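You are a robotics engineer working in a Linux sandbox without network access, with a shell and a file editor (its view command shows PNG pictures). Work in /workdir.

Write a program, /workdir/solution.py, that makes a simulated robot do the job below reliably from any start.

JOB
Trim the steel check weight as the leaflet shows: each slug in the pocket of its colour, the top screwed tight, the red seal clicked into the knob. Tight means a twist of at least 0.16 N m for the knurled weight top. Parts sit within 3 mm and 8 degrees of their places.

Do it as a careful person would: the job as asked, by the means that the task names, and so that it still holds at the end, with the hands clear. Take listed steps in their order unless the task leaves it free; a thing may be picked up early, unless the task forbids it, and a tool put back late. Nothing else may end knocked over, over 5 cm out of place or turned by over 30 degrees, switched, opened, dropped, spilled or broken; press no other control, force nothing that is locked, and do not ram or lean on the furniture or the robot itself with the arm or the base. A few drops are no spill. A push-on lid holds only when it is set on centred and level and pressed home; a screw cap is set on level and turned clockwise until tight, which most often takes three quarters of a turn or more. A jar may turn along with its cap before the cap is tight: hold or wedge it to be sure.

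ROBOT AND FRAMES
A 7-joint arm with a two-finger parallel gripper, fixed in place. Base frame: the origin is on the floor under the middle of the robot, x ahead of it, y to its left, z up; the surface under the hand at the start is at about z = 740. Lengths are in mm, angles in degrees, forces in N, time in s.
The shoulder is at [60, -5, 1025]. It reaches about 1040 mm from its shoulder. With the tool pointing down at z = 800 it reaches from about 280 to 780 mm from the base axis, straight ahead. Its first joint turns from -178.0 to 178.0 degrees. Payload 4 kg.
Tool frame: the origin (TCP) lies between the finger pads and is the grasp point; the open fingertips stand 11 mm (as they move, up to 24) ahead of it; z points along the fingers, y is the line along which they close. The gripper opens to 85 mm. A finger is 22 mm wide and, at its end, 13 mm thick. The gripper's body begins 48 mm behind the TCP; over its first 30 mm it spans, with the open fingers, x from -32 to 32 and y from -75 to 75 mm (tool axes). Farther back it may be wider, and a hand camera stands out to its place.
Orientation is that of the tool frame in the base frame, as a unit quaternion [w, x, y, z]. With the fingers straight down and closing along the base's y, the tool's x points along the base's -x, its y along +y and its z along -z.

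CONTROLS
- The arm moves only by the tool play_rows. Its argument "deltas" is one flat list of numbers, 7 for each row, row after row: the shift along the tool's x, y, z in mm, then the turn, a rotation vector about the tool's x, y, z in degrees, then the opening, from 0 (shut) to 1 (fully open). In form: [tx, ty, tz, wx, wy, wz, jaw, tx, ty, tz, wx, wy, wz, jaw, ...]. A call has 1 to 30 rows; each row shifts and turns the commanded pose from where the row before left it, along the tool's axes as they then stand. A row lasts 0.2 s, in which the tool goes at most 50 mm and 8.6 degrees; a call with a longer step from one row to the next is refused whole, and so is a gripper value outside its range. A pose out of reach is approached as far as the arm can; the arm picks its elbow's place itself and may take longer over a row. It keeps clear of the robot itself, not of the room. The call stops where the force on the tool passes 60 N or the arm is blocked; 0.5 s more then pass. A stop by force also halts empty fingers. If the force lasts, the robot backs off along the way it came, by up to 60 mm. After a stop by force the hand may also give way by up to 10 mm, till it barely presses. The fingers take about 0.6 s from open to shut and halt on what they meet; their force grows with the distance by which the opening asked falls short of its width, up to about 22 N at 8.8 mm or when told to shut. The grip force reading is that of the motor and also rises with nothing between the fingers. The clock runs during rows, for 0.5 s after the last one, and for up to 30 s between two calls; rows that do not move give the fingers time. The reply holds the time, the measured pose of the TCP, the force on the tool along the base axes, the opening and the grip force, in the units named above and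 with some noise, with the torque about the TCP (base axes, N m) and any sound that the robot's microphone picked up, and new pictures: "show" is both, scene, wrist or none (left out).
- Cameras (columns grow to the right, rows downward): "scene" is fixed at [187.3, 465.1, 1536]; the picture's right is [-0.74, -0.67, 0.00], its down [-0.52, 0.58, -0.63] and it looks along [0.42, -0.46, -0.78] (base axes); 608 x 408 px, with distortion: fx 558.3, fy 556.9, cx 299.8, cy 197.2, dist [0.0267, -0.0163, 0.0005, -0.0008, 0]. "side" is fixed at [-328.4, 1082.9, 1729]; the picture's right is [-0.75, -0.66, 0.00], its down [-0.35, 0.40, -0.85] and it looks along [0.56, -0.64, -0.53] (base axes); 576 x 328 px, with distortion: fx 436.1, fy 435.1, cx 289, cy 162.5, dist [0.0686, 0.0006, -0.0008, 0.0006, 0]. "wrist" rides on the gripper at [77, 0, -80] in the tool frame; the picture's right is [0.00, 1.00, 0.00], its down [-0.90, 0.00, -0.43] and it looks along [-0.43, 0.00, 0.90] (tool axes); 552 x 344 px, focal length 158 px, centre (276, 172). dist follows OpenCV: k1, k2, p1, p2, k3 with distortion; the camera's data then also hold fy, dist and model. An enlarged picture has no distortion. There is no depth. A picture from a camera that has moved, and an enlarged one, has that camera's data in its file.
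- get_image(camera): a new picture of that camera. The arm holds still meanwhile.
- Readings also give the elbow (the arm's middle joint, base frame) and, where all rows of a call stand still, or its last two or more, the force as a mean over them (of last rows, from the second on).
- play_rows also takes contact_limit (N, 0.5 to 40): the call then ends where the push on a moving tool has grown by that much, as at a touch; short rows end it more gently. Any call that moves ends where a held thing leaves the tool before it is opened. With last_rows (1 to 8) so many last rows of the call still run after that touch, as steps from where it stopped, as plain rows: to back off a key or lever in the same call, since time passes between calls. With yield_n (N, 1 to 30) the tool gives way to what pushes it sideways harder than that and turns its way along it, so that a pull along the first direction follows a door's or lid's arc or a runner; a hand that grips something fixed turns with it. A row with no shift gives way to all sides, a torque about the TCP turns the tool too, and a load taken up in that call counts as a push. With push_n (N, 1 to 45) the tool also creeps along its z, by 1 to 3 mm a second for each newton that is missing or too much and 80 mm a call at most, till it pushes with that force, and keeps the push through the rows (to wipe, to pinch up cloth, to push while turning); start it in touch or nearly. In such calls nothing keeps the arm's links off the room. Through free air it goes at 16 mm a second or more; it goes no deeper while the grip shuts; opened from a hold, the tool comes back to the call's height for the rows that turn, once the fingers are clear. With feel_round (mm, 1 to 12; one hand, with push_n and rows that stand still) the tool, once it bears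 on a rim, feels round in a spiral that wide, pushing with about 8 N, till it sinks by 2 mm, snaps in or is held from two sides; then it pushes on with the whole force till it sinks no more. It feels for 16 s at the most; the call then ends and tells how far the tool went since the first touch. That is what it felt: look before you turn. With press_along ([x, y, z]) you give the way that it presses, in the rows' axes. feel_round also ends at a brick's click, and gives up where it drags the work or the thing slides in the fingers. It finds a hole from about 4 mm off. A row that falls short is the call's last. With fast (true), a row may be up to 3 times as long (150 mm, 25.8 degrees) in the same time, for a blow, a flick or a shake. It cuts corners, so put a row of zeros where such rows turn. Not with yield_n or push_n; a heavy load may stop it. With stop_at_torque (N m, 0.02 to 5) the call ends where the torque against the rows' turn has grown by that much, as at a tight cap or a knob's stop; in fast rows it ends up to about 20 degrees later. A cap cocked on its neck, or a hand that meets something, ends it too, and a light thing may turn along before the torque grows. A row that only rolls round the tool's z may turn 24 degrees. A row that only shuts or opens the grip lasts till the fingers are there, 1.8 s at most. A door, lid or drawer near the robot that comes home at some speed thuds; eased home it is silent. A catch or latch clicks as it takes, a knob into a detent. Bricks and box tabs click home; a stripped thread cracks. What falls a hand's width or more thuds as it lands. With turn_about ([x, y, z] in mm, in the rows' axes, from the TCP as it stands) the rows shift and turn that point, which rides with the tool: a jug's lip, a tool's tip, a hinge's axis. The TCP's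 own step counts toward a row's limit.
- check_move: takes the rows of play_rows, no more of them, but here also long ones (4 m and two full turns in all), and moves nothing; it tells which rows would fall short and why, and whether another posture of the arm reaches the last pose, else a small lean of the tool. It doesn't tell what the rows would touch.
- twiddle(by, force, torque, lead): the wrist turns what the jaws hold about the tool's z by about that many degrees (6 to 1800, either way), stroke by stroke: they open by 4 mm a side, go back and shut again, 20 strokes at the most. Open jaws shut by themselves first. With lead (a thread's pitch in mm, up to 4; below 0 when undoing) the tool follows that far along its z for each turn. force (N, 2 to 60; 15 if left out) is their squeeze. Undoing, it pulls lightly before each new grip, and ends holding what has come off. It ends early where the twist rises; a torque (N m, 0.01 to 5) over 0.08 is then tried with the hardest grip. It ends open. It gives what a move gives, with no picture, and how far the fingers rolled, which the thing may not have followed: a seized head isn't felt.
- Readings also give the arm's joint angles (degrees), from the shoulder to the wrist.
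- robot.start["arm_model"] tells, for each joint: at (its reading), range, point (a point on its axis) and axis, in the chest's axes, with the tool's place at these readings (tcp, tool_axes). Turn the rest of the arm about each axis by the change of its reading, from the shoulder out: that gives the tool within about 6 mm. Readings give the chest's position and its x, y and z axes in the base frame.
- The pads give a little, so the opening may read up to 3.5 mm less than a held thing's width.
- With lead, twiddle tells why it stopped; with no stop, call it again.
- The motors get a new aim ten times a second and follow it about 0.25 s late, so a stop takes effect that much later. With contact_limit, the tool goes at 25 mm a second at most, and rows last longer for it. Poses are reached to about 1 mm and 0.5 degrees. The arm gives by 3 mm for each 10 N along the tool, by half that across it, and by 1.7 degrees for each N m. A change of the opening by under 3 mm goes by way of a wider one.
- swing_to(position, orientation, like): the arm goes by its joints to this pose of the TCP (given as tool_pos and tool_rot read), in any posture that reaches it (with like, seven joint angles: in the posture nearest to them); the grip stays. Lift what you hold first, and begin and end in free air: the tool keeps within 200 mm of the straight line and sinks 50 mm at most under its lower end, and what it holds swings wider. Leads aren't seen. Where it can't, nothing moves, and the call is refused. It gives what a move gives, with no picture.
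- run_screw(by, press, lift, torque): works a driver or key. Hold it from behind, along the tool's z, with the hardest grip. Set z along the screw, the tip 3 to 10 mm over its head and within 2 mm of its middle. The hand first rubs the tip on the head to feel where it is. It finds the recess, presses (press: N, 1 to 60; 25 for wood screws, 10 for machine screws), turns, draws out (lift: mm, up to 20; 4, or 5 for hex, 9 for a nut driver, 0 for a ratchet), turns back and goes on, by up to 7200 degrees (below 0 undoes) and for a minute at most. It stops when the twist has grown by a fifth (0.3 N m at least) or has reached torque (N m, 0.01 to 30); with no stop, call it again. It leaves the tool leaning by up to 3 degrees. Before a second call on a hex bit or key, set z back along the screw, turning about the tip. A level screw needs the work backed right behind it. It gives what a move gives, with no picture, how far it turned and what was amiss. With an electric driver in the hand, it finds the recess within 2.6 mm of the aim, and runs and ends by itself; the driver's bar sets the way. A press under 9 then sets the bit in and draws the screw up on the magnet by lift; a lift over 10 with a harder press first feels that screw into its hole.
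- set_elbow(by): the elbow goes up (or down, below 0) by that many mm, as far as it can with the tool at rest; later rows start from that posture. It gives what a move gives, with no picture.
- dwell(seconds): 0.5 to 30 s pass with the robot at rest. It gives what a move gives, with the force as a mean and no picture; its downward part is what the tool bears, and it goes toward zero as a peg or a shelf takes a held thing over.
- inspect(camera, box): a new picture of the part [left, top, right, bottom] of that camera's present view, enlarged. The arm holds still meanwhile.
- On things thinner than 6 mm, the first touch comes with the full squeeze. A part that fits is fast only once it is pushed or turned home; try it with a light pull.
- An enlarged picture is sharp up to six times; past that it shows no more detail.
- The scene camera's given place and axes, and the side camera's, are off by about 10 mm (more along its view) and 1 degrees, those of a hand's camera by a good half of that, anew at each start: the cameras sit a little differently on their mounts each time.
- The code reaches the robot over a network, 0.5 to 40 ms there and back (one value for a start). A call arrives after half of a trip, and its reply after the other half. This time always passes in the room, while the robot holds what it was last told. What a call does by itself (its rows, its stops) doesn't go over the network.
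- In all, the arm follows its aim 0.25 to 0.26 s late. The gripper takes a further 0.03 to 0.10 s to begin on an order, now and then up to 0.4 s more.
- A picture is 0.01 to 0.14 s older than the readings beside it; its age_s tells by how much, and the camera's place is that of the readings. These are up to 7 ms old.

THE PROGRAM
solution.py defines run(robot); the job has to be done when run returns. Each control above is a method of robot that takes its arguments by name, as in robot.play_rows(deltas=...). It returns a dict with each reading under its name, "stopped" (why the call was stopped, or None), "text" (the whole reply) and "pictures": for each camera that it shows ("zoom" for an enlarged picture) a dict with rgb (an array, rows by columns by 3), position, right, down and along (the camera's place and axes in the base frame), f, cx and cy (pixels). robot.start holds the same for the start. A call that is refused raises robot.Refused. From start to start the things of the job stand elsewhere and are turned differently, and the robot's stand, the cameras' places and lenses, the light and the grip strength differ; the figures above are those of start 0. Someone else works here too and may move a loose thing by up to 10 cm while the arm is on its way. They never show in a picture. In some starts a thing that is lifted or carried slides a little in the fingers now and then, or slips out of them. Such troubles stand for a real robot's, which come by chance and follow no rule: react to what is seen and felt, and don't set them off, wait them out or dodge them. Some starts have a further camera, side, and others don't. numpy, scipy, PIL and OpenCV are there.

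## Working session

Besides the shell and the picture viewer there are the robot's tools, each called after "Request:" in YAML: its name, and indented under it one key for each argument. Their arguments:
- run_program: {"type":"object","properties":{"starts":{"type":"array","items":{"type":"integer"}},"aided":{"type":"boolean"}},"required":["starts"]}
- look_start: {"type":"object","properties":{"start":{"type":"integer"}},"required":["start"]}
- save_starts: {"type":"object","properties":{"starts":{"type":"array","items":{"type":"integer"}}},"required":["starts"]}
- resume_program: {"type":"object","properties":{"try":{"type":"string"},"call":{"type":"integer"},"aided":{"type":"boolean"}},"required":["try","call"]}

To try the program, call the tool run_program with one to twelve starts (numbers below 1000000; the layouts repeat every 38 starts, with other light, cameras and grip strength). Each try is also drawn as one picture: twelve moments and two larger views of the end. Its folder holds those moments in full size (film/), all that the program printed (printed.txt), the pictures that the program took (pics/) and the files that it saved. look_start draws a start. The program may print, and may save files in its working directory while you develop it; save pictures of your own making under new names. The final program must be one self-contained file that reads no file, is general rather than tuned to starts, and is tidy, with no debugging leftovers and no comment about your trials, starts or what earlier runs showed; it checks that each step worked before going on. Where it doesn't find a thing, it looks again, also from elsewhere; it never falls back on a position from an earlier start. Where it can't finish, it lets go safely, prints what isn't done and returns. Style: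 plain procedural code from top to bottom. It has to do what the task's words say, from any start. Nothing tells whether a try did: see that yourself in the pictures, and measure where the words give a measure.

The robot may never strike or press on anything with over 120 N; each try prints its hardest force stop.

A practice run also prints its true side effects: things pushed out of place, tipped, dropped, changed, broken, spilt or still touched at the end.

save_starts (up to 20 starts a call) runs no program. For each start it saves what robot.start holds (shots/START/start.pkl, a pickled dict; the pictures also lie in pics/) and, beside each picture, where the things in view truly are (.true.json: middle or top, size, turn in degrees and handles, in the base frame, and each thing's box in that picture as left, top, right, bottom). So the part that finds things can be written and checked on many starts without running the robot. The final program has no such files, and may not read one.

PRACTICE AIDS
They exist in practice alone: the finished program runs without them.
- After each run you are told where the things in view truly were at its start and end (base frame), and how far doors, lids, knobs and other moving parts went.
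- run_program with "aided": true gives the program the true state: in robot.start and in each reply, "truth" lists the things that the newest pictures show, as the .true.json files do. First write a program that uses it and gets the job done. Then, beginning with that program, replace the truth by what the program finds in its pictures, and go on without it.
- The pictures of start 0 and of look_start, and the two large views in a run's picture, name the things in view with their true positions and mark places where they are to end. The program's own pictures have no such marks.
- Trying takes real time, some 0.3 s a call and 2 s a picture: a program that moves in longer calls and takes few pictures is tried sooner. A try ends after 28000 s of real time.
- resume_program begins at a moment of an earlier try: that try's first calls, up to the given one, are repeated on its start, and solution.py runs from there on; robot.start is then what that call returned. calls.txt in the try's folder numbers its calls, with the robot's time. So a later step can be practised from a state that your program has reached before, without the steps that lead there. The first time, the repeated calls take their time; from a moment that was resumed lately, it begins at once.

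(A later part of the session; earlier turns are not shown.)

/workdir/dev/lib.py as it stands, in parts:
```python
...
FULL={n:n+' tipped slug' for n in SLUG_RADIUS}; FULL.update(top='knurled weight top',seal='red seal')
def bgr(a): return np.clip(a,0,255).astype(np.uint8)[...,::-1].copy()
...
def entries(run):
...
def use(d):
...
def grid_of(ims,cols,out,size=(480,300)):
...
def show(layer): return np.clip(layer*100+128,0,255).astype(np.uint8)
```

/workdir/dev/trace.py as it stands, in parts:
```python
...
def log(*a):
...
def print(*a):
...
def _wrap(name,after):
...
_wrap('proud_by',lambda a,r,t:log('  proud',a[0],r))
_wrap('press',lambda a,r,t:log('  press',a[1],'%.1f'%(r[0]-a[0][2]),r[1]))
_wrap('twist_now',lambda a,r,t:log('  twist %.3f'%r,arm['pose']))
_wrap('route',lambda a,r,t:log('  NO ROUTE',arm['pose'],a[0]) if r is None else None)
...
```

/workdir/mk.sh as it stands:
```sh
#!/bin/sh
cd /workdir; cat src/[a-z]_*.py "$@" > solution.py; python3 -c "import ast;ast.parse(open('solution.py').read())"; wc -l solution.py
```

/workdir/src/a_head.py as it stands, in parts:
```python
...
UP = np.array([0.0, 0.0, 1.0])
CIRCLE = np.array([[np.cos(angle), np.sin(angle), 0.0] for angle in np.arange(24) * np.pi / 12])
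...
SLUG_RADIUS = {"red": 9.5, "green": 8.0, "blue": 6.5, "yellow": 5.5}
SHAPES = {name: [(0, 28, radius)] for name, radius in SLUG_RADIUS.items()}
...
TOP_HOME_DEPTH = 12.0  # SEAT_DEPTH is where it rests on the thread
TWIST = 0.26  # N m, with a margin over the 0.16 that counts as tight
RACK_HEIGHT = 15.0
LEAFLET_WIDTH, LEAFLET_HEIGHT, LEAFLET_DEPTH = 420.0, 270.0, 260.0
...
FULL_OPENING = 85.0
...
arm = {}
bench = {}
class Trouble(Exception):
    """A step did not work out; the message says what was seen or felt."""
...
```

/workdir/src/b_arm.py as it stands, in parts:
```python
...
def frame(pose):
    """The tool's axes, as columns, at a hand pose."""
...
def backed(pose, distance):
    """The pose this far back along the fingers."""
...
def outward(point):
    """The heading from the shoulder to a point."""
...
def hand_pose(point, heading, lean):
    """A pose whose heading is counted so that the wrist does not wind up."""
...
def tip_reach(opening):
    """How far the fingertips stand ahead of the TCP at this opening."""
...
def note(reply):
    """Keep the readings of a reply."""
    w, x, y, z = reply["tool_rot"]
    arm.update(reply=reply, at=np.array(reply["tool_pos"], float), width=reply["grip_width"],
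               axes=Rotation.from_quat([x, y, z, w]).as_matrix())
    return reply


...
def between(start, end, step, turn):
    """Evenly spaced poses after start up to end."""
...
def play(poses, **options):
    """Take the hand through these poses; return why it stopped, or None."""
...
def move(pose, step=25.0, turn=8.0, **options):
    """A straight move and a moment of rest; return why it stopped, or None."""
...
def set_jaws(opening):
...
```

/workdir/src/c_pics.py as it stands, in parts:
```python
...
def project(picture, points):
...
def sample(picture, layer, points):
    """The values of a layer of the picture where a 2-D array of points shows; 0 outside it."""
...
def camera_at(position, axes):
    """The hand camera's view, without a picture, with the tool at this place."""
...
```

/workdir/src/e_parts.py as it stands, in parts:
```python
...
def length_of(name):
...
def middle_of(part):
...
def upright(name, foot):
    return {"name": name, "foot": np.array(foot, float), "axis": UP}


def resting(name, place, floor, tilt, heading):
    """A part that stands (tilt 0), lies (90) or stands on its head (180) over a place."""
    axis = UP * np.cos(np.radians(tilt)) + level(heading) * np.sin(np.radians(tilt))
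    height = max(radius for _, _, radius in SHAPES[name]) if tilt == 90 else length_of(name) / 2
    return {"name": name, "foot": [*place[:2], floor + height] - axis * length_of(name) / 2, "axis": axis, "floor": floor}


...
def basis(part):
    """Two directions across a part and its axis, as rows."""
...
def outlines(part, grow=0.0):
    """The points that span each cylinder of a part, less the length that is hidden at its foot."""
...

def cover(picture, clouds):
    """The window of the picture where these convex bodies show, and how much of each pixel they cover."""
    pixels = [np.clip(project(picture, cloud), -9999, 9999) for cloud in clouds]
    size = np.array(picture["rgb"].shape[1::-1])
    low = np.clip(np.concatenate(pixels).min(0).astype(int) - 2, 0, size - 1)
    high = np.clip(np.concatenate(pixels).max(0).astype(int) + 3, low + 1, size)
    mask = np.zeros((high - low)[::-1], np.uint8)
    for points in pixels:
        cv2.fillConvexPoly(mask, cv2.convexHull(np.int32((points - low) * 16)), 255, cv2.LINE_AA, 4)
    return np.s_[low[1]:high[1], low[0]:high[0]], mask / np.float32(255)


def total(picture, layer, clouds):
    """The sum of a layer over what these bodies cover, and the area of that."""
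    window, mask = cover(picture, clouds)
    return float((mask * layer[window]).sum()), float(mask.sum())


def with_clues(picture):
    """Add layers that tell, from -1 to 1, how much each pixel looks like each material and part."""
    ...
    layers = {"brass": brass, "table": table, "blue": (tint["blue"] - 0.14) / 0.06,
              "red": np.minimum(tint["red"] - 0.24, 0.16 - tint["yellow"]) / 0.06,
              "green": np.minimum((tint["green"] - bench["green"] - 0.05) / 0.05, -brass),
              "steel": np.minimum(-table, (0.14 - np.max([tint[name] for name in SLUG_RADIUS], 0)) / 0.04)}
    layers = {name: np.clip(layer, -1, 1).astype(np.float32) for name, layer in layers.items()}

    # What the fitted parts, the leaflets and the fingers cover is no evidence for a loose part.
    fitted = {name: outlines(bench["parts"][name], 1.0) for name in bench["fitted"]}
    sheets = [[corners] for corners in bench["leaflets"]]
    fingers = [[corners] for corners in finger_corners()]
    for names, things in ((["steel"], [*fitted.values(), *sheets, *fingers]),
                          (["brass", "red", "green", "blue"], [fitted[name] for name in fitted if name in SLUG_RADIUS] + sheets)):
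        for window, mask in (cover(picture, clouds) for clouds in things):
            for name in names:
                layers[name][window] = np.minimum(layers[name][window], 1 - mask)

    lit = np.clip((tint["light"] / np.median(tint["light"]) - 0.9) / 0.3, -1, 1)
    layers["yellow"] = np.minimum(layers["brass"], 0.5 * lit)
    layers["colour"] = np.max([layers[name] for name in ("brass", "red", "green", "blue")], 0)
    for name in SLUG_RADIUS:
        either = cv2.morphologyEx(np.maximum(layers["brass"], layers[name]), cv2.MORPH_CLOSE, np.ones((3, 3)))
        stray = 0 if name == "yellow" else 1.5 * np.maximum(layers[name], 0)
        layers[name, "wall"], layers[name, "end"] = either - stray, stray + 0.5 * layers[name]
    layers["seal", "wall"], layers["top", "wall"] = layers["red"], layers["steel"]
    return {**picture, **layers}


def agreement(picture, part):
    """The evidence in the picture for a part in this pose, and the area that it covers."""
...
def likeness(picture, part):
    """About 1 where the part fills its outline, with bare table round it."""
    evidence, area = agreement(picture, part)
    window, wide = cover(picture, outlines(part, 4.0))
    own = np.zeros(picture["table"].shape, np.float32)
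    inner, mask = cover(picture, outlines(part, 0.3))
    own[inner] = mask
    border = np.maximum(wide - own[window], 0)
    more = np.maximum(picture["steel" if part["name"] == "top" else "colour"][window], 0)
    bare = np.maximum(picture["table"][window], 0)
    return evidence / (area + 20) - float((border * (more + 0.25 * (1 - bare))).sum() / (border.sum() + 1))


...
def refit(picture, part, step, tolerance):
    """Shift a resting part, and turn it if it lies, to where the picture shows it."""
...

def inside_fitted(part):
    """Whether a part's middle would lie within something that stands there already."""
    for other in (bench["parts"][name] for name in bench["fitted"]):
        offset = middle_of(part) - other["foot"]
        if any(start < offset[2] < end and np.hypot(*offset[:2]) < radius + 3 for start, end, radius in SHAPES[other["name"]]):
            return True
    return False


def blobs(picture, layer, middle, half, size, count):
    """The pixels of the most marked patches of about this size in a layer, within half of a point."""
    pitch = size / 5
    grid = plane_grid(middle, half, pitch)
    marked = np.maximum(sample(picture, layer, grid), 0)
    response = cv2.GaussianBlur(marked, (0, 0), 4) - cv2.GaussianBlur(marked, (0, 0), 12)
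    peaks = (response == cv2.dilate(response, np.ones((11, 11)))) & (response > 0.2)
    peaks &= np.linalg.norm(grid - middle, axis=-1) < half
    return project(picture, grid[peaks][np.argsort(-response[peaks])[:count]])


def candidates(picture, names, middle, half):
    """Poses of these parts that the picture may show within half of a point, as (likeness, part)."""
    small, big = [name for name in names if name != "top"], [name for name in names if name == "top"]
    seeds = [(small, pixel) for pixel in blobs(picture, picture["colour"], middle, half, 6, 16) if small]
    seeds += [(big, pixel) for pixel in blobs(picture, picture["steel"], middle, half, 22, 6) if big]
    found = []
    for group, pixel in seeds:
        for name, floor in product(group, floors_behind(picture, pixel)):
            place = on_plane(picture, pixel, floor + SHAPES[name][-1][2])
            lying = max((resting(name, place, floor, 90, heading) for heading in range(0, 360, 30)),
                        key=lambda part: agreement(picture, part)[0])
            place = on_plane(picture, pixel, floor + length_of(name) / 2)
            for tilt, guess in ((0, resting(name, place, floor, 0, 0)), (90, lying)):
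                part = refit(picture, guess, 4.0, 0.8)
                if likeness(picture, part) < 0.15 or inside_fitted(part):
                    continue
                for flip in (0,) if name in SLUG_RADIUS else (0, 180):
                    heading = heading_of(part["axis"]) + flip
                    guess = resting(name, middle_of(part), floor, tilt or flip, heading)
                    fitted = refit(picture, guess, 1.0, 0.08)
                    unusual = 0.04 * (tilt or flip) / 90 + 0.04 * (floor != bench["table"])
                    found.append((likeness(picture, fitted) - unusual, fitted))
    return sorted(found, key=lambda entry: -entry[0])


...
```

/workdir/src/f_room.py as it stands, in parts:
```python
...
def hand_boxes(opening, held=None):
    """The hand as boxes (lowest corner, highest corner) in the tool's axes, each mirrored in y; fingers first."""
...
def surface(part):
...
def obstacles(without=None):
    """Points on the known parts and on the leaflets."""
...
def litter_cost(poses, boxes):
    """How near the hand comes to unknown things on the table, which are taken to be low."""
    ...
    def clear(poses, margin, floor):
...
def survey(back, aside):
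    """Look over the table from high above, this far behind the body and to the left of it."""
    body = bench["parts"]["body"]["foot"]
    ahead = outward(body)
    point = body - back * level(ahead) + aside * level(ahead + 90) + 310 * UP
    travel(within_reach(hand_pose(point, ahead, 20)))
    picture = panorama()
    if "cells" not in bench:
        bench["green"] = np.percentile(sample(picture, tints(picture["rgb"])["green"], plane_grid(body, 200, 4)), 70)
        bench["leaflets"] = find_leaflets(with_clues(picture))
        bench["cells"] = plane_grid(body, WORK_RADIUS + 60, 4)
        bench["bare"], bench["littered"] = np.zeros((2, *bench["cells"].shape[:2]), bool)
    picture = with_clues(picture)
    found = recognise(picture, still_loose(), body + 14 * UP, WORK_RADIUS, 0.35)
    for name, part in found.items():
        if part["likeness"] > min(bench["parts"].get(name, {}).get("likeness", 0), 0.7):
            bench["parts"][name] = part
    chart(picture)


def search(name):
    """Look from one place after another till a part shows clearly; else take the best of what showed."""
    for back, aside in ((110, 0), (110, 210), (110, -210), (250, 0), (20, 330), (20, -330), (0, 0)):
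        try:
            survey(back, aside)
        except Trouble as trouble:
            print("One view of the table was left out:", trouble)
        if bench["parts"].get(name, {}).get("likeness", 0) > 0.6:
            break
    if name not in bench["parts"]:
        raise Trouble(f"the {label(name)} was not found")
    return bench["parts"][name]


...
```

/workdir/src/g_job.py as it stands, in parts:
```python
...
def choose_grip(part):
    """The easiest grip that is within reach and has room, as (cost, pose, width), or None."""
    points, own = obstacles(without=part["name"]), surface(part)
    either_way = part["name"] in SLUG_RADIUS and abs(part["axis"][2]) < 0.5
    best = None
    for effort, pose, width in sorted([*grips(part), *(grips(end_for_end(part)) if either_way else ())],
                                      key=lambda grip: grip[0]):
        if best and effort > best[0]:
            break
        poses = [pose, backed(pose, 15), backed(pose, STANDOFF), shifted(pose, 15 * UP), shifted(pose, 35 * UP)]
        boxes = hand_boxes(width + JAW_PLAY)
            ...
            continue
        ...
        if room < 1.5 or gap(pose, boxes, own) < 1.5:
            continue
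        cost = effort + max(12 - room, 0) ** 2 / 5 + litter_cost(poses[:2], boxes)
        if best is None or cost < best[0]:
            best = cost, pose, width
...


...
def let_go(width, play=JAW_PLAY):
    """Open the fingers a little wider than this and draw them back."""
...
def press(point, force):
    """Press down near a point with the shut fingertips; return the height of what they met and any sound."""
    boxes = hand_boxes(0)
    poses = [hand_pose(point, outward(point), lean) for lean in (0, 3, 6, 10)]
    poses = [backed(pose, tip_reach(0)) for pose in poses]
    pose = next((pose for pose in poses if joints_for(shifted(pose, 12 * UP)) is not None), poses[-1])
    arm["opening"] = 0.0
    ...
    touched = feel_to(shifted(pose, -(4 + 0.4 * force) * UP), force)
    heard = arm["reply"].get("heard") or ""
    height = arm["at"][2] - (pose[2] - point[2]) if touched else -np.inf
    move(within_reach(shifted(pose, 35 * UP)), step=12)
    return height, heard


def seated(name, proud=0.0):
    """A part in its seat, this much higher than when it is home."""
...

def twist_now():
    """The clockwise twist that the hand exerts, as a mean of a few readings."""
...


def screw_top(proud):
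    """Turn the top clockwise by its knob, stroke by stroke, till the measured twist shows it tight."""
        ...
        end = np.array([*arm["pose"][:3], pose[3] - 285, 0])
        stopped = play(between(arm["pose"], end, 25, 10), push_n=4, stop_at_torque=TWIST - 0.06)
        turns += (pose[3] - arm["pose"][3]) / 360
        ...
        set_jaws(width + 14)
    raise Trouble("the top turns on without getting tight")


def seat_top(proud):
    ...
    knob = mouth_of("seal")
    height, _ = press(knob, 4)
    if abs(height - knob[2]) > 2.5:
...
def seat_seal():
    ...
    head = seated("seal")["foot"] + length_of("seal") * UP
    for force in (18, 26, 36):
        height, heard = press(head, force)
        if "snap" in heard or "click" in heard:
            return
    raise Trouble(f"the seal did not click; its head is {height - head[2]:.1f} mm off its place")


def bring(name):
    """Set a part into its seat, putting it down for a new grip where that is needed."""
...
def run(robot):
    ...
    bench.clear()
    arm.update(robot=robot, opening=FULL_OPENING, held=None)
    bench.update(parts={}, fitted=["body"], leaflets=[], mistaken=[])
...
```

```bash
cd /workdir && cat > dev/ed.py <<'E'
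def sub(f,a,b):
    f='/workdir/src/'+[n for n in __import__('os').listdir('/workdir/src') if n[0]==f][0] if len(f)==1 else f
    s=open(f).read(); assert s.count(a)==1,(f,a,s.count(a)); open(f,'w').write(s.replace(a,b))
def cut(f,start,end,new):
    f='/workdir/src/'+[n for n in __import__('os').listdir('/workdir/src') if n[0]==f][0] if len(f)==1 else f
    s=open(f).read(); assert s.count(start)==1,(start,s.count(start)); a=s.index(start); b=s.index(end,a+1) if end else len(s)
    open(f,'w').write(s[:a]+new+s[b:])
E
python3 - <<'E'
from dev.ed import *
cut('e','def inside_fitted','def blobs','''def within(points, parts, margin=0.0):
    """Whether any of these points lies within any of these parts."""
    for part in parts:
        local = (points - part["foot"]) @ basis(part).T
        along, across = local[..., 2], np.hypot(local[..., 0], local[..., 1])
        if any(((start < along) & (along < end) & (across < radius + margin)).any()
               for start, end, radius in SHAPES[part["name"]]):
            return True
    return False


''')
sub('e','''                if likeness(picture, part) < 0.15 or inside_fitted(part):
''','''                if likeness(picture, part) < 0.15 or within(middle_of(part), fitted, 3):
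''')
sub('e','''                    fitted = refit(picture, guess, 1.0, 0.08)
                    unusual = 0.04 * (tilt or flip) / 90 + 0.04 * (floor != bench["table"])
                    found.append((likeness(picture, fitted) - unusual, fitted))
''','''                    exact = refit(picture, guess, 1.0, 0.08)
                    unusual = 0.04 * (tilt or flip) / 90 + 0.04 * (floor != bench["table"])
                    found.append((likeness(picture, exact) - unusual, exact))
''')
sub('e','''    found = []
    for group''','''    fitted, found = [bench["parts"][name] for name in bench["fitted"]], []
    for group''')
sub('e','''    return evidence / (area + 20) - float((border * (more + 0.25 * (1 - bare))).sum() / (border.sum() + 1))
''','''    score = evidence / (area + 20) - float((border * (more + 0.25 * (1 - bare))).sum() / (border.sum() + 1))
    pixels = project(picture, np.concatenate(outlines(part)))
    score -= 2 * ((pixels < 0) | (pixels > picture["rgb"].shape[1::-1])).any(1).mean()
    if part["name"] == "top" and part["axis"][2] > 0.9:
        face = part["foot"] + length_of("top") * UP + CIRCLE * np.array([1.5, 3, 9, 12])[:, None, None]
        light = sample(picture, picture["light"], face)
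        score -= 0.4 * (np.percentile(light[:2], 20) > 0.7 * np.median(light[2:]))  # the knob has a dark hole
    return score
''')
sub('e','''    layers["seal", "wall"], layers["top", "wall"] = layers["red"], layers["steel"]
    return {**picture, **layers}''','''    layers["seal", "wall"], layers["top", "wall"] = layers["red"], layers["steel"]
    return {**picture, **layers, "light": tint["light"]}''')
sub('f','''        if part["likeness"] > min(bench["parts"].get(name, {}).get("likeness", 0), 0.7):
            bench["parts"][name] = part
''','''        known = bench["parts"].get(name)
        if (known is None or part["likeness"] > known["likeness"]
                or part["likeness"] > 0.7 and np.linalg.norm(part["foot"] - known["foot"]) < 120):
            bench["parts"][name] = part
''')
sub('f','''    if name not in bench["parts"]:
        raise''','''    if name not in bench["parts"]:
        bench["mistaken"].clear()
        raise''')
sub('e','''    return {"name": name, "foot": np.array(foot, float), "axis": UP}''','''    return {"name": name, "foot": np.array(foot, float), "axis": UP, "likeness": 0.0}''')
sub('e','''    return {"name": name, "foot": [*place[:2], floor + height] - axis * length_of(name) / 2, "axis": axis, "floor": floor}''',
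'''    return dict(upright(name, [*place[:2], floor + height] - axis * length_of(name) / 2), axis=axis, floor=floor)''')
sub('g','''        cost = effort + max(12 - room, 0) ** 2 / 5 + litter_cost(poses[:2], boxes)
''','''        sight = np.linspace(part["foot"], camera_at(poses[2][:3], frame(pose))["eye"], 50)
        cost = effort + max(12 - room, 0) ** 2 / 5 + litter_cost(poses[:2], boxes) + 30 * within(sight, others, 3)
''')
sub('g','''    points, own = obstacles(without=part["name"]), surface(part)
''','''    points, own = obstacles(without=part["name"]), surface(part)
    others = [other for name, other in bench["parts"].items() if name != part["name"]]
''')
cut('g','def twist_now','def screw_top','''def tighten():
    """Turn on in small steps till the twist rises sharply; return the highest clockwise twist measured."""
    twists = [0.0]
    while len(twists) <= 16 and twists[-1] < FIRM_TWIST:
        play([arm["pose"] - [0, 0, 0, 1.5, 0]])
        twists.append(np.mean([note(arm["robot"].dwell(seconds=0.5))["moment"][2] for _ in range(3)]))
    return max(twists)


''')
cut('g','''        stopped = play(between(arm["pose"], end, 25, 10)''','''    raise Trouble("the top turns on''','''        stopped = play(between(arm["pose"], end, 25, 10), push_n=4, stop_at_torque=SAFE_TWIST)
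        turns += (pose[3] - arm["pose"][3]) / 360
        twist = tighten() if stopped else 0.0
        if twist > SAFE_TWIST:
            let_go(width, 14)
            return twist, turns
        set_jaws(width + 14)
''')
sub('a','''TWIST = 0.26  # N m, with a margin over the 0.16 that counts as tight
''','''SAFE_TWIST = 0.21  # N m: the 0.16 that counts as tight, and a margin for the sensor's noise
FIRM_TWIST = 0.32  # N m: no need to turn any harder
''')
sub('dev/trace.py',"_wrap('twist_now',lambda a,r,t:log('  twist %.3f'%r,arm['pose']))","_wrap('tighten',lambda a,r,t:log('  twist %.3f'%r,arm['pose']))")
E
cat > t.py <<'E'
exec(open('dev/lib.py').read())
for run in ('016_start7','016_start0','015_start2'):
  D=entries(run); out=[]
  for d in D[:40]:
    t=d['truth'].get(FULL['top'])
    if t is None or 'top' in d['bench']['fitted'] or 'green' not in d['bench'] or 'top' not in d['bench']['parts']: continue
    p=with_clues(use(d)); part=refit(p,resting('top',t['centre'],bench['table'],0,0),1,0.1)
    face = part["foot"] + length_of("top") * UP + CIRCLE * np.array([1.5, 3, 9, 12])[:, None, None]
    light = sample(p, p["light"], face)
    q=likeness(p,part)
    if q>-0.3: out.append((d['calls'],round(q,2),round(float(np.percentile(light[:2], 20)/np.median(light[2:])),2)))
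  print(run,[(a,float(b),c) for a,b,c in out])
E
python3 t.py; ./mk.sh dev/trace.py
```

```text
016_start7 [(51, 0.94, 0.27), (59, 0.8, 0.22), (67, 0.93, 0.47), (75, 0.93, 0.27), (83, 0.71, 0.21), (91, 0.93, 0.38), (99, 0.94, 0.21), (110, 0.94, 0.27), (118, 0.79, 0.22), (126, 0.93, 0.45), (134, 0.94, 0.28), (142, 0.7, 0.21), (150, 0.93, 0.41), (158, 0.93, 0.23), (169, 0.94, 0.27), (177, 0.81, 0.22), (185, 0.93, 0.45), (193, 0.94, 0.28), (201, 0.71, 0.22), (209, 0.94, 0.41), (217, 0.94, 0.22), (228, 0.94, 0.27), (236, 0.8, 0.22), (244, 0.93, 0.46), (252, 0.94, 0.27), (260, 0.7, 0.22), (268, 0.94, 0.4), (276, 0.94, 0.23), (287, 0.94, 0.27), (295, 0.8, 0.23), (303, 0.93, 0.46), (311, 0.94, 0.28), (319, 0.7, 0.22)]
016_start0 [(61, 0.94, 0.33), (161, 0.88, 0.23), (164, 0.89, 0.23)]
015_start2 [(51, 0.94, 0.34), (116, 0.79, 0.31), (134, 0.79, 0.31), (228, 0.94, 0.35), (236, 0.79, 0.32), (244, 0.95, 0.42), (252, 0.94, 0.31), (260, 0.72, 0.3), (268, 0.94, 0.33), (276, 0.93, 0.3)]
1388 solution.py
```

```bash
cd /workdir && python3 - <<'E'
from dev.ed import *
sub('e','''"axis": UP, "likeness": 0.0}''','''"axis": UP, "floor": foot[2], "likeness": 0.0}''')
E
./mk.sh dev/trace.py
```

```text
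1388 solution.py
```

Request:
run_program:
  starts: [0,7,3,30]
  aided: true

```text
start 0: the program ran to its end; ended at 606 s after 469 calls; force stops 0; side effects: none; picture: runs/017_start0/film.png
truly, at the start (base frame, mm): red tipped slug middle [510.0, 212.0, 754.0], turned 158.0 degrees; blue tipped slug middle [606.0, 30.0, 754.0], turned 55.0 degrees; green tipped slug middle [699.0, 99.0, 754.0], turned -95.0 degrees; yellow tipped slug middle [663.0, 187.0, 754.0], turned 7.0 degrees; knurled weight top middle [559.0, -54.0, 768.0], turned -49.0 degrees; red seal middle [461.0, 236.0, 748.0], turned 119.0 degrees; check weight body middle [585.0, 140.0, 788.0], turned -90.0 degrees
truly, at the end (base frame, mm): red tipped slug middle [598.0, 153.0, 834.0], turned -172.0 degrees; blue tipped slug middle [598.0, 127.0, 834.0], turned 95.0 degrees; green tipped slug middle [572.0, 128.0, 834.0], turned -96.0 degrees; yellow tipped slug middle [572.0, 152.0, 834.0], turned 8.0 degrees; knurled weight top middle [585.0, 140.0, 852.0], turned -49.0 degrees; red seal middle [585.0, 140.0, 882.0], turned 118.0 degrees; check weight body middle [585.0, 140.0, 788.0], turned -90.0 degrees; slug holder middle [595.0, 290.0, 747.0], turned -90.0 degrees; check weight leaflet middle [870.0, 97.0, 873.0], turned -91.0 degrees; round pan middle [690.0, 495.0, 753.0], turned 0.0 degrees; pan carrier middle [525.0, 505.0, 748.0], turned -85.0 degrees; power bank middle [775.0, -200.0, 748.0], turned -78.0 degrees
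The top was screwed on by 3.0 turns, to 0.52 N m.
Trying the seal again: the seal did not click; its head is 0.2 mm off its place
Trying the seal again: the fingers have no room or reach for the seal
Trying the seal again: the fingers have no room or reach for the seal
Trying the seal again: the seal did not click; its head is 0.2 mm off its place
Trying the seal again: the seal did not click; its head is 0.2 mm off its place
Trying the seal again: the seal did not click; its head is 0.2 mm off its place
Trying the seal again: the seal did not click; its head is 0.2 mm off its place
Trying the seal again: the fingers have no room or reach for the seal
Trying the seal again: the seal did not click; its head is -0.0 mm off its place
Trying the seal again: the seal did not click; its head is 0.1 mm off its place
Stopped: the seal could not be fitted
Not done: seal

start 7: the program ran to its end; ended at 672 s after 693 calls; force stops 0; side effects: none; picture: runs/017_start7/film.png
truly, at the start (base frame, mm): red tipped slug middle [463.0, 199.0, 754.0], turned 165.0 degrees; blue tipped slug middle [560.0, 314.0, 754.0], turned -67.0 degrees; green tipped slug middle [653.0, 241.0, 754.0], turned -169.0 degrees; yellow tipped slug middle [642.0, 114.0, 754.0], turned -8.0 degrees; knurled weight top middle [649.0, -29.0, 768.0], turned -31.0 degrees; red seal middle [510.0, 397.0, 748.0], turned 81.0 degrees; check weight body middle [527.0, 159.0, 788.0], turned -45.0 degrees; slug holder middle [428.0, 272.0, 747.0], turned -45.0 degrees; check weight leaflet middle [724.0, 365.0, 873.0], turned -46.0 degrees; round pan middle [350.0, 484.0, 753.0], turned 45.0 degrees; pan carrier middle [226.0, 375.0, 748.0], turned -40.0 degrees
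truly, at the end (base frame, mm): red tipped slug middle [501.0, 241.0, 750.0], turned 162.0 degrees; blue tipped slug middle [560.0, 314.0, 754.0], turned -67.0 degrees; green tipped slug middle [653.0, 241.0, 754.0], turned -169.0 degrees; yellow tipped slug middle [642.0, 114.0, 754.0], turned -8.0 degrees; knurled weight top middle [649.0, -29.0, 768.0], turned -31.0 degrees; red seal middle [510.0, 397.0, 748.0], turned 81.0 degrees; check weight body middle [527.0, 159.0, 788.0], turned -45.0 degrees; slug holder middle [428.0, 272.0, 747.0], turned -45.0 degrees; check weight leaflet middle [724.0, 365.0, 873.0], turned -46.0 degrees
Trying the red slug again: the red slug has left the fingers
Trying the red slug again: the red slug was not found
Trying the red slug again: the red slug was not found
Trying the red slug again: the red slug was not found
Trying the red slug again: the red slug was not found
Trying the red slug again: the red slug was not found
Trying the red slug again: the red slug was not found
Trying the red slug again: the red slug was not found
Trying the red slug again: the red slug was not found
Trying the red slug again: the red slug was not found
Stopped: the red slug could not be fitted
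Not done: red slug, green slug, blue slug, yellow slug, top, seal

start 3: the program ran to its end; ended at 696 s after 762 calls; force stops 0; side effects: none; picture: runs/017_start3/film.png
truly, at the start (base frame, mm): red tipped slug middle [724.0, 43.0, 754.0], turned 155.0 degrees; blue tipped slug middle [867.0, 288.0, 754.0], turned -78.0 degrees; green tipped slug middle [552.0, 68.0, 754.0], turned 150.0 degrees; yellow tipped slug middle [690.0, 172.0, 754.0], turned -66.0 degrees; knurled weight top middle [675.0, -50.0, 768.0], turned -50.0 degrees; red seal middle [766.0, 70.0, 748.0], turned -46.0 degrees; pan carrier middle [575.0, 455.0, 748.0], turned -85.0 degrees
truly, at the end (base frame, mm): red tipped slug middle [648.0, 103.0, 834.0], turned 165.0 degrees; blue tipped slug middle [647.0, 77.0, 834.0], turned 18.0 degrees; green tipped slug middle [623.0, 77.0, 834.0], turned 142.0 degrees; yellow tipped slug middle [622.0, 102.0, 834.0], turned -89.0 degrees; knurled weight top middle [635.0, 90.0, 852.0], turned -57.0 degrees; red seal middle [635.0, 90.0, 882.0], turned -36.0 degrees; check weight body middle [635.0, 90.0, 788.0], turned -90.0 degrees; slug holder middle [645.0, 240.0, 747.0], turned -90.0 degrees; check weight leaflet middle [904.0, 48.0, 873.0], turned -87.0 degrees
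The top was screwed on by 3.0 turns, to 0.45 N m.
Trying the seal again: the seal was not found
Trying the seal again: the seal was not found
Trying the seal again: the seal was not found
Trying the seal again: the seal was not found
Trying the seal again: the seal was not found
Trying the seal again: the seal was not found
Trying the seal again: the seal was not found
Done: the slugs are in their pockets, the top is tight and the seal has clicked in.

start 30: the program ran to its end; ended at 367 s after 265 calls; force stops 0; side effects: none; picture: runs/017_start30/film.png
truly, at the start (base frame, mm): red tipped slug middle [624.0, 110.0, 754.0], turned 117.0 degrees; blue tipped slug middle [640.0, 228.0, 754.0], turned 66.0 degrees; green tipped slug middle [609.0, 160.0, 754.0], turned -16.0 degrees; yellow tipped slug middle [826.0, 139.0, 754.0], turned -113.0 degrees; knurled weight top middle [762.0, 5.0, 768.0], turned -145.0 degrees; red seal middle [686.0, 278.0, 748.0], turned -139.0 degrees; check weight body middle [735.0, 190.0, 788.0], turned -90.0 degrees
truly, at the end (base frame, mm): red tipped slug middle [747.0, 203.0, 834.0], turned 118.0 degrees; blue tipped slug middle [748.0, 177.0, 834.0], turned 70.0 degrees; green tipped slug middle [722.0, 177.0, 834.0], turned -16.0 degrees; yellow tipped slug middle [723.0, 203.0, 834.0], turned -46.0 degrees; knurled weight top middle [735.0, 190.0, 852.0], turned -144.0 degrees; red seal middle [735.0, 190.0, 882.0], turned -108.0 degrees; check weight body middle [735.0, 190.0, 788.0], turned -90.0 degrees; slug holder middle [745.0, 340.0, 747.0], turned -90.0 degrees; check weight leaflet middle [1004.0, 151.0, 873.0], turned -92.0 degrees
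The top was screwed on by 3.0 turns, to 0.46 N m.
Done: the slugs are in their pockets, the top is tight and the seal has clicked in.
```

```bash
cd /workdir; for s in 0 3 30; do echo == $s; awk '/screwed on/{f=1} f' runs/017_start$s/log.txt | grep -v " see \|approach" | cut -c1-170 | head -22; done; echo == 7; grep -v "see [gybts]" runs/017_start7/log.txt | cut -c1-170 | head -20
```

```text
== 0
[318.3 c227] >> The top was screwed on by 3.0 turns, to 0.52 N m.
[328.9 c236]   feel False [0.1 0.8 2.2]
[331.5 c238] picked seal [460.4 235.4 808.2  15.    0. ] held [-0.4  0.  35.3] w 15.8 cpu 1.4
[336.1 c241]   hold [-0.4  0.  35.3] 0.0 seal mid [516.6 122.7 916.1] ax [0.0, -0.0, 1.0] q 0.00 err [-0.4 -0.3 -0.9] tilt 1
[336.1 c242]   mouth [-0.27, -0.09, 0.0]
[344.1 c250]    stop: stopped in row 5: the force on the tool changed by as much as was aske None [585.7, 140.0, 912.8] [-1.1, -1.0, -1.6] [-0.04, 0.04, 0.01]
[345.6 c250]   feel True [ 1.  -0.1  4.9] foot [ 0.6 -0.1 -2.1]
[351.1 c255]   hold [-0.4  0.  35.3] 0.0 seal mid [517.1 122.  916.3] ax [0.0, 0.0, 1.0] q 0.00 err [-0.9 -0.  -0.7] tilt 1
[351.1 c256]   mouth [-0.15, 0.23, 0.0]
[355.5 c260]    stop: stopped in row 5: the force on the tool changed by as much as was aske snap [584.8, 139.9, 908.2] [-0.1, -1.0, -0.9] [-0.05, 0.01, -0.03]
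[357.1 c260]   feel True [-0.  -0.5  0.3] foot [-0.3 -0.4 -6.7]
[361.8 c265]   proud seal 0.0
[365.5 c270]    stop: stopped in row 9: the force on the tool changed by as much as was aske None [585.3, 139.8, 914.3] [-0.3, -0.5, 1.2] [-0.01, 0.01, 0.0]
[367.9 c270]   feel True [ 0.7 -0.2 11.9]
[369.2 c271]   press 18 0.7 
[375.4 c276]   feel True [ 1.2  1.3 14.7]
[376.7 c277]   press 26 0.3 
[382.2 c281]   feel True [ 0.5  0.4 18.6]
[383.6 c282]   press 36 0.2 
[383.6 c282] >> Trying the seal again: the seal did not click; its head is 0.2 mm off its place
[386.7 c286]   proud seal None
[409.0 c313] >> Trying the seal again: the fingers have no room or reach for the seal
== 3
[342.7 c237] >> The top was screwed on by 3.0 turns, to 0.45 N m.
[381.6 c296] >> Trying the seal again: the seal was not found
[384.7 c299]   proud seal None
[427.9 c366] >> Trying the seal again: the seal was not found
[430.8 c369]   proud seal None
[472.2 c436] >> Trying the seal again: the seal was not found
[475.0 c439]   proud seal None
[516.0 c506] >> Trying the seal again: the seal was not found
[518.9 c509]   proud seal None
[560.0 c576] >> Trying the seal again: the seal was not found
[562.9 c579]   proud seal None
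[603.9 c646] >> Trying the seal again: the seal was not found
[606.9 c649]   proud seal None
[647.9 c716] >> Trying the seal again: the seal was not found
[650.9 c719]   proud seal None
[665.0 c736]   feel False [-1.  -1.9 -0.6]
[667.6 c738] picked seal [762.7  69.  807.3   0.   10. ] held [-1.3 -0.  32.5] w 15.6 cpu 1.7
[673.4 c741]   hold [-1.3 -0.  32.5] 10.1 seal mid [565.5  79.3 917.4] ax [0.0, 0.0, 1.0] q 0.00 err [-0.5 -0.7  0.4] tilt 1
[673.4 c742]   mouth [-0.06, 0.03, 0.0]
[682.4 c750]   feel False [-0.4  0.3  0.1] foot [-0.5  0.3 -5.4]
[687.5 c755]   proud seal 1.5
[690.3 c759]    stop:  snap [635.5, 89.0, 914.1] [-3.3, -0.9, 16.1] [0.01, 0.1, 0.01]
== 30
[327.5 c234] >> The top was screwed on by 3.0 turns, to 0.46 N m.
[338.5 c241]   feel False [-0.  -0.9 -0.3]
[341.1 c243] picked seal [681.9 279.4 807.8 -15.   15. ] held [-3.3  0.  32.3] w 15.6 cpu 3.5
[345.4 c246]   hold [-3.3  0.  32.3] 15.2 seal mid [669.  170.6 917.1] ax [-0.01, -0.0, 1.0] q 0.00 err [ 1.  -0.4  0.1] tilt 0
[345.4 c247]   mouth [-0.2, 0.1, -0.0]
[352.5 c253]   feel False [ 0.1  0.1 -0.2] foot [ 0.1  0.2 -5.2]
[357.9 c258]   proud seal 1.0
[360.7 c262]    stop:  snap [734.6, 190.0, 914.4] [-3.5, -1.1, 14.7] [-0.04, 0.17, 0.0]
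[363.1 c262]   feel False [ 0.2  0.1 11.4]
[364.6 c263]   press 18 -inf snap
[366.8 c265] >> Done: the slugs are in their pockets, the top is tight and the seal has clicked in.
[366.8 c265] end
== 7
[ 40.6 c32] calib [8.78, -5.31, 5.51, -0.49, -0.04, 0.07] [526.4 159.  836.3] [0.9200000166893005, 0.9900000095367432, 1.100000023841858]
[ 44.4 c40] leaflets [array([742.7, 392.7, 830.3]), array([486. , 695.5, 830.3])] green 0.110
[ 44.4 c40]   see red mid [463.3 200.2 754.3] ax [0.0, 0.0, 1.0] q 0.88 err [0.3 1.2 0.3] tilt 0
[ 44.4 c40]   cpu 3.6
[ 54.8 c43]   see red mid [463.2 199.  754.3] ax [0.0, 0.0, 1.0] q 0.90 err [ 0.2 -0.   0.3] tilt 0
[ 57.4 c45]   see red mid [462.8 199.1 754.3] ax [0.0, 0.0, 1.0] q 0.90 err [-0.2  0.1  0.3] tilt 0
[ 62.3 c47]   feel False [-0.   1.1  0.1]
[ 65.0 c49] picked red [459.4 200.4 816.8 -15.   10. ] held [-3.7  0.  42. ] w 18.8 cpu 10.3
[ 65.0 c49]   approach [20.8  9.9 15.5]
[ 65.0 c50]    stop: stopped in row 7: the held thing left the tool; the commanded pose is  None [457.7, 195.1, 893.1] [-1.2, -0.1, 0.0] [-0.04, -0.03, -0.02]
[ 70.9 c51] >> Trying the red slug again: the red slug has left the fingers
[ 74.9 c55]   proud red None
[ 77.9 c63]   see red mid [457.3 177.8 749.8] ax [-0.17, -0.99, 0.0] q 0.74 err [ 0.3  1.8 -0.2] tilt 90
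[ 89.5 c74]   see red mid [501.6 241.8 749.8] ax [0.28, 0.96, 0.0] q 0.79 err [ 0.6  0.8 -0.2] tilt 90
[114.3 c101]   cpu 3.2
[128.4 c117]   cpu 3.5
[138.3 c125]   cpu 3.6
[146.4 c133] >> Trying the red slug again: the red slug was not found
[152.4 c136]   proud red None
[155.4 c144]   see red mid [501.7 241.8 749.8] ax [0.27, 0.96, 0.0] q 0.80 err [ 0.7  0.8 -0.2] tilt 90
```

```bash
cd /workdir && cat > t.py <<'E'
exec(open('dev/lib.py').read())
ims=[]
def draw(p,part,im,col=(0,255,255)):
    for c in outlines(part): cv2.polylines(im,[cv2.convexHull(np.int32(project(p,c)))],True,col,1)
D=entries('017_start7')
for d in D:
    if d['calls'] in (66,77):
        p=with_clues(use(d)); part=bench['parts']['red']; im=bgr(p['rgb']); draw(p,part,im); ims+=[im,show(p['red','wall'])]
        print(d['calls'],likeness(p,part),d['arm']['pose'],d['truth'][FULL['red']]['centre'])
D=entries('017_start0')
for d in D:
    if d['calls'] in (265,286):
        p=with_clues(use(d)); im=bgr(p['rgb']); draw(p,dict(seated('seal'),hidden=7),im); ims+=[im,show(p['red'])]
D=entries('017_start3'); k=0
for d in D[:2]+[d for d in D if d['calls']>237][:7]:
    p=with_clues(use(d)); part=refit(p,resting('seal',[766,70],bench['table'],0,0),1,.1); print(d['calls'],round(likeness(p,part),2),agreement(p,part),middle_of(part))
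    if k in (1,2,3,4):
        x,y=project(p,middle_of(part)).astype(int); im=bgr(p['rgb']); draw(p,part,im); w=np.s_[max(y-50,0):y+50,max(x-80,0):x+80]; ims+=[im[w],show(p['red'])[w]]
    k+=1
grid_of(ims,4,'v/a.png')
E
python3 t.py; grep -n "see seal" runs/017_start3/log.txt | head
```

```text
66 -0.9980476048328714 [435.72 180.13 811.04  -9.73  20.  ] [501.0, 241.0, 750.0]
77 -0.16412936648026077 [513.01 277.65 807.86  73.78 -30.  ] [501.0, 241.0, 750.0]
40 0.86 (464.72979736328125, 476.98822021484375) [766.04  69.29 748.59]
40 0.86 (464.72979736328125, 476.98822021484375) [766.04  69.29 748.59]
240 -0.08 (-30.84050750732422, 3217.7373046875) [765.88  69.01 748.59]
248 0.86 (464.67315673828125, 476.3333435058594) [766.26  69.26 748.59]
256 0.88 (553.78173828125, 562.0902099609375) [766.46  69.3  748.59]
264 0.87 (507.7567138671875, 514.2823486328125) [766.21  69.04 748.59]
272 0.87 (601.381103515625, 632.1961059570312) [766.62  69.41 748.59]
280 0.86 (549.78759765625, 576.8157348632812) [766.47  69.35 748.59]
288 0.86 (504.796630859375, 517.00390625) [766.05  69.05 748.59]
7:[ 42.6 c40]   see seal mid [766.1  69.3 748.6] ax [0.0, 0.0, 1.0] q 0.86 err [ 0.1 -0.7  0.6] tilt 0
11:[ 52.7 c43]   see seal mid [765.8  69.1 748.6] ax [0.0, 0.0, 1.0] q 0.73 err [-0.2 -0.9  0.6] tilt 0
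13:[ 54.8 c45]   see seal mid [763.8  70.2 748.6] ax [-0.0, 0.0, -1.0] q 0.58 err [-2.2  0.2  0.6] tilt 0
80:[387.4 c307]   see seal mid [766.1  69.4 748.6] ax [0.0, 0.0, 1.0] q 0.87 err [ 0.1 -0.6  0.6] tilt 0
83:[433.5 c377]   see seal mid [766.1  69.7 748.6] ax [0.0, 0.0, 1.0] q 0.86 err [ 0.1 -0.3  0.6] tilt 0
86:[477.7 c447]   see seal mid [766.3  69.4 748.6] ax [0.0, 0.0, 1.0] q 0.86 err [ 0.3 -0.6  0.6] tilt 0
89:[521.5 c517]   see seal mid [766.3  69.3 748.6] ax [0.0, 0.0, 1.0] q 0.87 err [ 0.3 -0.7  0.6] tilt 0
92:[565.6 c587]   see seal mid [766.1  69.4 748.6] ax [0.0, 0.0, 1.0] q 0.86 err [ 0.1 -0.6  0.6] tilt 0
95:[609.6 c657]   see seal mid [766.1  69.5 748.6] ax [0.0, 0.0, 1.0] q 0.86 err [ 0.1 -0.5  0.6] tilt 0
98:[653.5 c727]   see seal mid [768.8  71.1 748.6] ax [0.0, 0.0, 1.0] q 0.86 err [2.8 1.1 0.6] tilt 0
```

View /workdir/v/a.png

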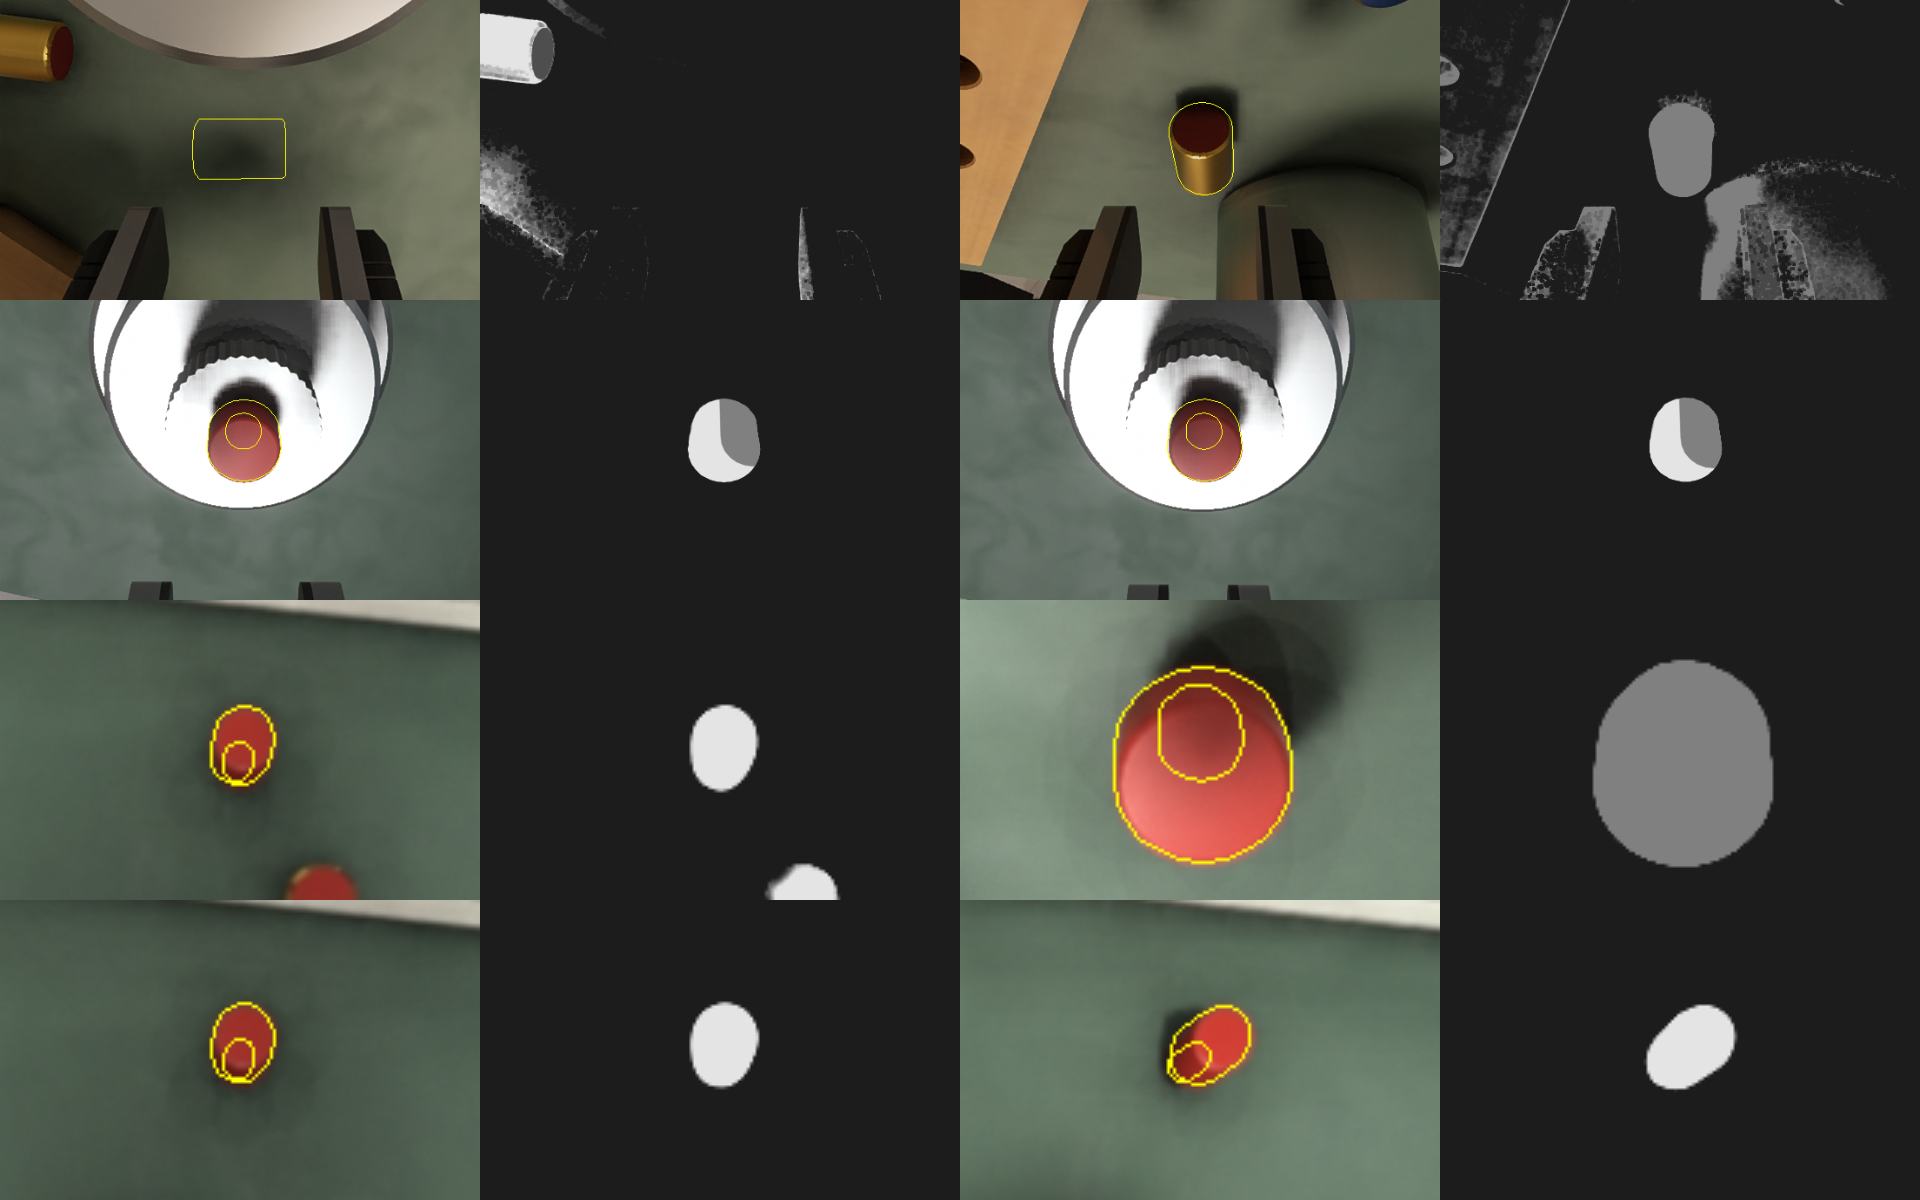

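```bash
cd /workdir && python3 - <<'E'
from dev.ed import *
cut('e','def cover(','def total(','''def in_front(picture, cloud):
    """Points that span as much of a convex body as lies in front of the camera."""
    depth = (cloud - picture["eye"]) @ picture["axes"][:, 2] - 10
    front = depth > 0
    share = depth[front, None] / (depth[front, None] - depth[~front])
    cuts = cloud[front, None] + share[..., None] * (cloud[~front] - cloud[front, None])
    return np.concatenate([cloud[front], cuts.reshape(-1, 3)])


def cover(picture, clouds):
    """The window of the picture where these convex bodies show, and how much of each pixel they cover."""
    pixels = [project(picture, in_front(picture, cloud)) for cloud in clouds]
    pixels = [points for points in pixels if len(points)] or [np.full((1, 2), -9.0)]
    size = np.array(picture["rgb"].shape[1::-1])
    low = np.clip(np.concatenate(pixels).min(0).astype(int) - 2, 0, size - 1)
    high = np.clip(np.concatenate(pixels).max(0).astype(int) + 3, low + 1, size)
    mask = np.zeros((high - low)[::-1], np.uint8)
    for points in pixels:
        cv2.fillConvexPoly(mask, cv2.convexHull(np.int32((points - low) * 16)), 255, cv2.LINE_AA, 4)
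    return np.s_[low[1]:high[1], low[0]:high[0]], mask / np.float32(255)


''')
sub('e','''    sheets = [[corners] for corners in bench["leaflets"]]
''','''    slugs = [fitted[name] for name in SLUG_RADIUS if name in fitted and "top" not in fitted]
    sheets = [[corners] for corners in bench["leaflets"]]
''')
sub('e','''[fitted[name] for name in fitted if name in SLUG_RADIUS] + sheets)):''','''slugs + sheets)):''')
sub('b','''               axes=Rotation.from_quat([x, y, z, w]).as_matrix())
''','''               axes=Rotation.from_quat([x, y, z, w]).as_matrix(), heard=arm["heard"] + (reply.get("heard") or ""))
''')
sub('g','opening=FULL_OPENING, held=None)','opening=FULL_OPENING, held=None, heard="")')
sub('g','''    bench["mistaken"].clear()
    move(''','''    arm["heard"] = ""
    bench["mistaken"].clear()
    move(''')
sub('g','''return the height of what they met and any sound."""''','''return the height of what they met."""''')
sub('g','''    heard = arm["reply"].get("heard") or ""
''','')
sub('g','''    return height, heard
''','''    return height
''')
sub('g','''    boxes = hand_boxes(0)
    poses = [hand_pose(point, outward(point), lean) for lean in (0, 3, 6, 10)]
    poses = [backed(pose, tip_reach(0)) for pose in poses]
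''','''    poses = [backed(hand_pose(point, outward(point), lean), tip_reach(0)) for lean in (0, 3, 6, 10)]
''')
sub('g','height, _ = press(knob, 4)','height = press(knob, 4)')
cut('g','''    for force in (18, 26, 36):''','def bring','''    for force in (18, 26, 36):
        press(head, force)
        if "snap" in arm["heard"] or "click" in arm["heard"]:
            return
    raise Trouble("no click of the seal was heard")


''')
sub('g','''len(twists) <= 16''','''len(twists) <= 24''')
sub('g','''[0, 0, 0, 1.5, 0]''','''[0, 0, 0, 1, 0]''')
sub('a','FIRM_TWIST = 0.32','FIRM_TWIST = 0.31')
sub('dev/trace.py',"'%.1f'%(r[0]-a[0][2]),r[1]","'%.1f'%(r-a[0][2]),arm['heard']")
E
python3 t.py; ./mk.sh dev/trace.py
cat > summ2.py <<'E'
import sys,re,glob
for d in sorted(glob.glob('runs/%s_start*'%sys.argv[1]),key=lambda d:int(d.split('start')[1])):
    L=open(d+'/log.txt').read().split('\n')
    print('==',d,L[-2][:16])
    pat=sys.argv[2] if len(sys.argv)>2 else r'>>|feel True.*foot|NO ROUTE|set down|Traceback|Error|thud|twist|press'
    out=[l[:150] for l in L if re.search(pat,l)]
    print('\n'.join(out[:int(sys.argv[3]) if len(sys.argv)>3 else 14]))
E
```

```text
66 -0.9980476048328714 [435.72 180.13 811.04  -9.73  20.  ] [501.0, 241.0, 750.0]
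77 0.8647882989665943 [513.01 277.65 807.86  73.78 -30.  ] [501.0, 241.0, 750.0]
40 0.86 (464.72979736328125, 476.98822021484375) [766.04  69.29 748.59]
40 0.86 (464.72979736328125, 476.98822021484375) [766.04  69.29 748.59]
240 0.89 (3127.302734375, 3219.807861328125) [765.88  68.98 748.59]
248 0.86 (464.67315673828125, 476.3333435058594) [766.26  69.26 748.59]
256 0.88 (553.78173828125, 562.0902099609375) [766.46  69.3  748.59]
264 0.87 (507.7567138671875, 514.2823486328125) [766.21  69.04 748.59]
272 0.87 (601.381103515625, 632.1961059570312) [766.62  69.41 748.59]
280 0.86 (549.78759765625, 576.8157348632812) [766.47  69.35 748.59]
288 0.86 (504.796630859375, 517.00390625) [766.05  69.05 748.59]
1397 solution.py
```

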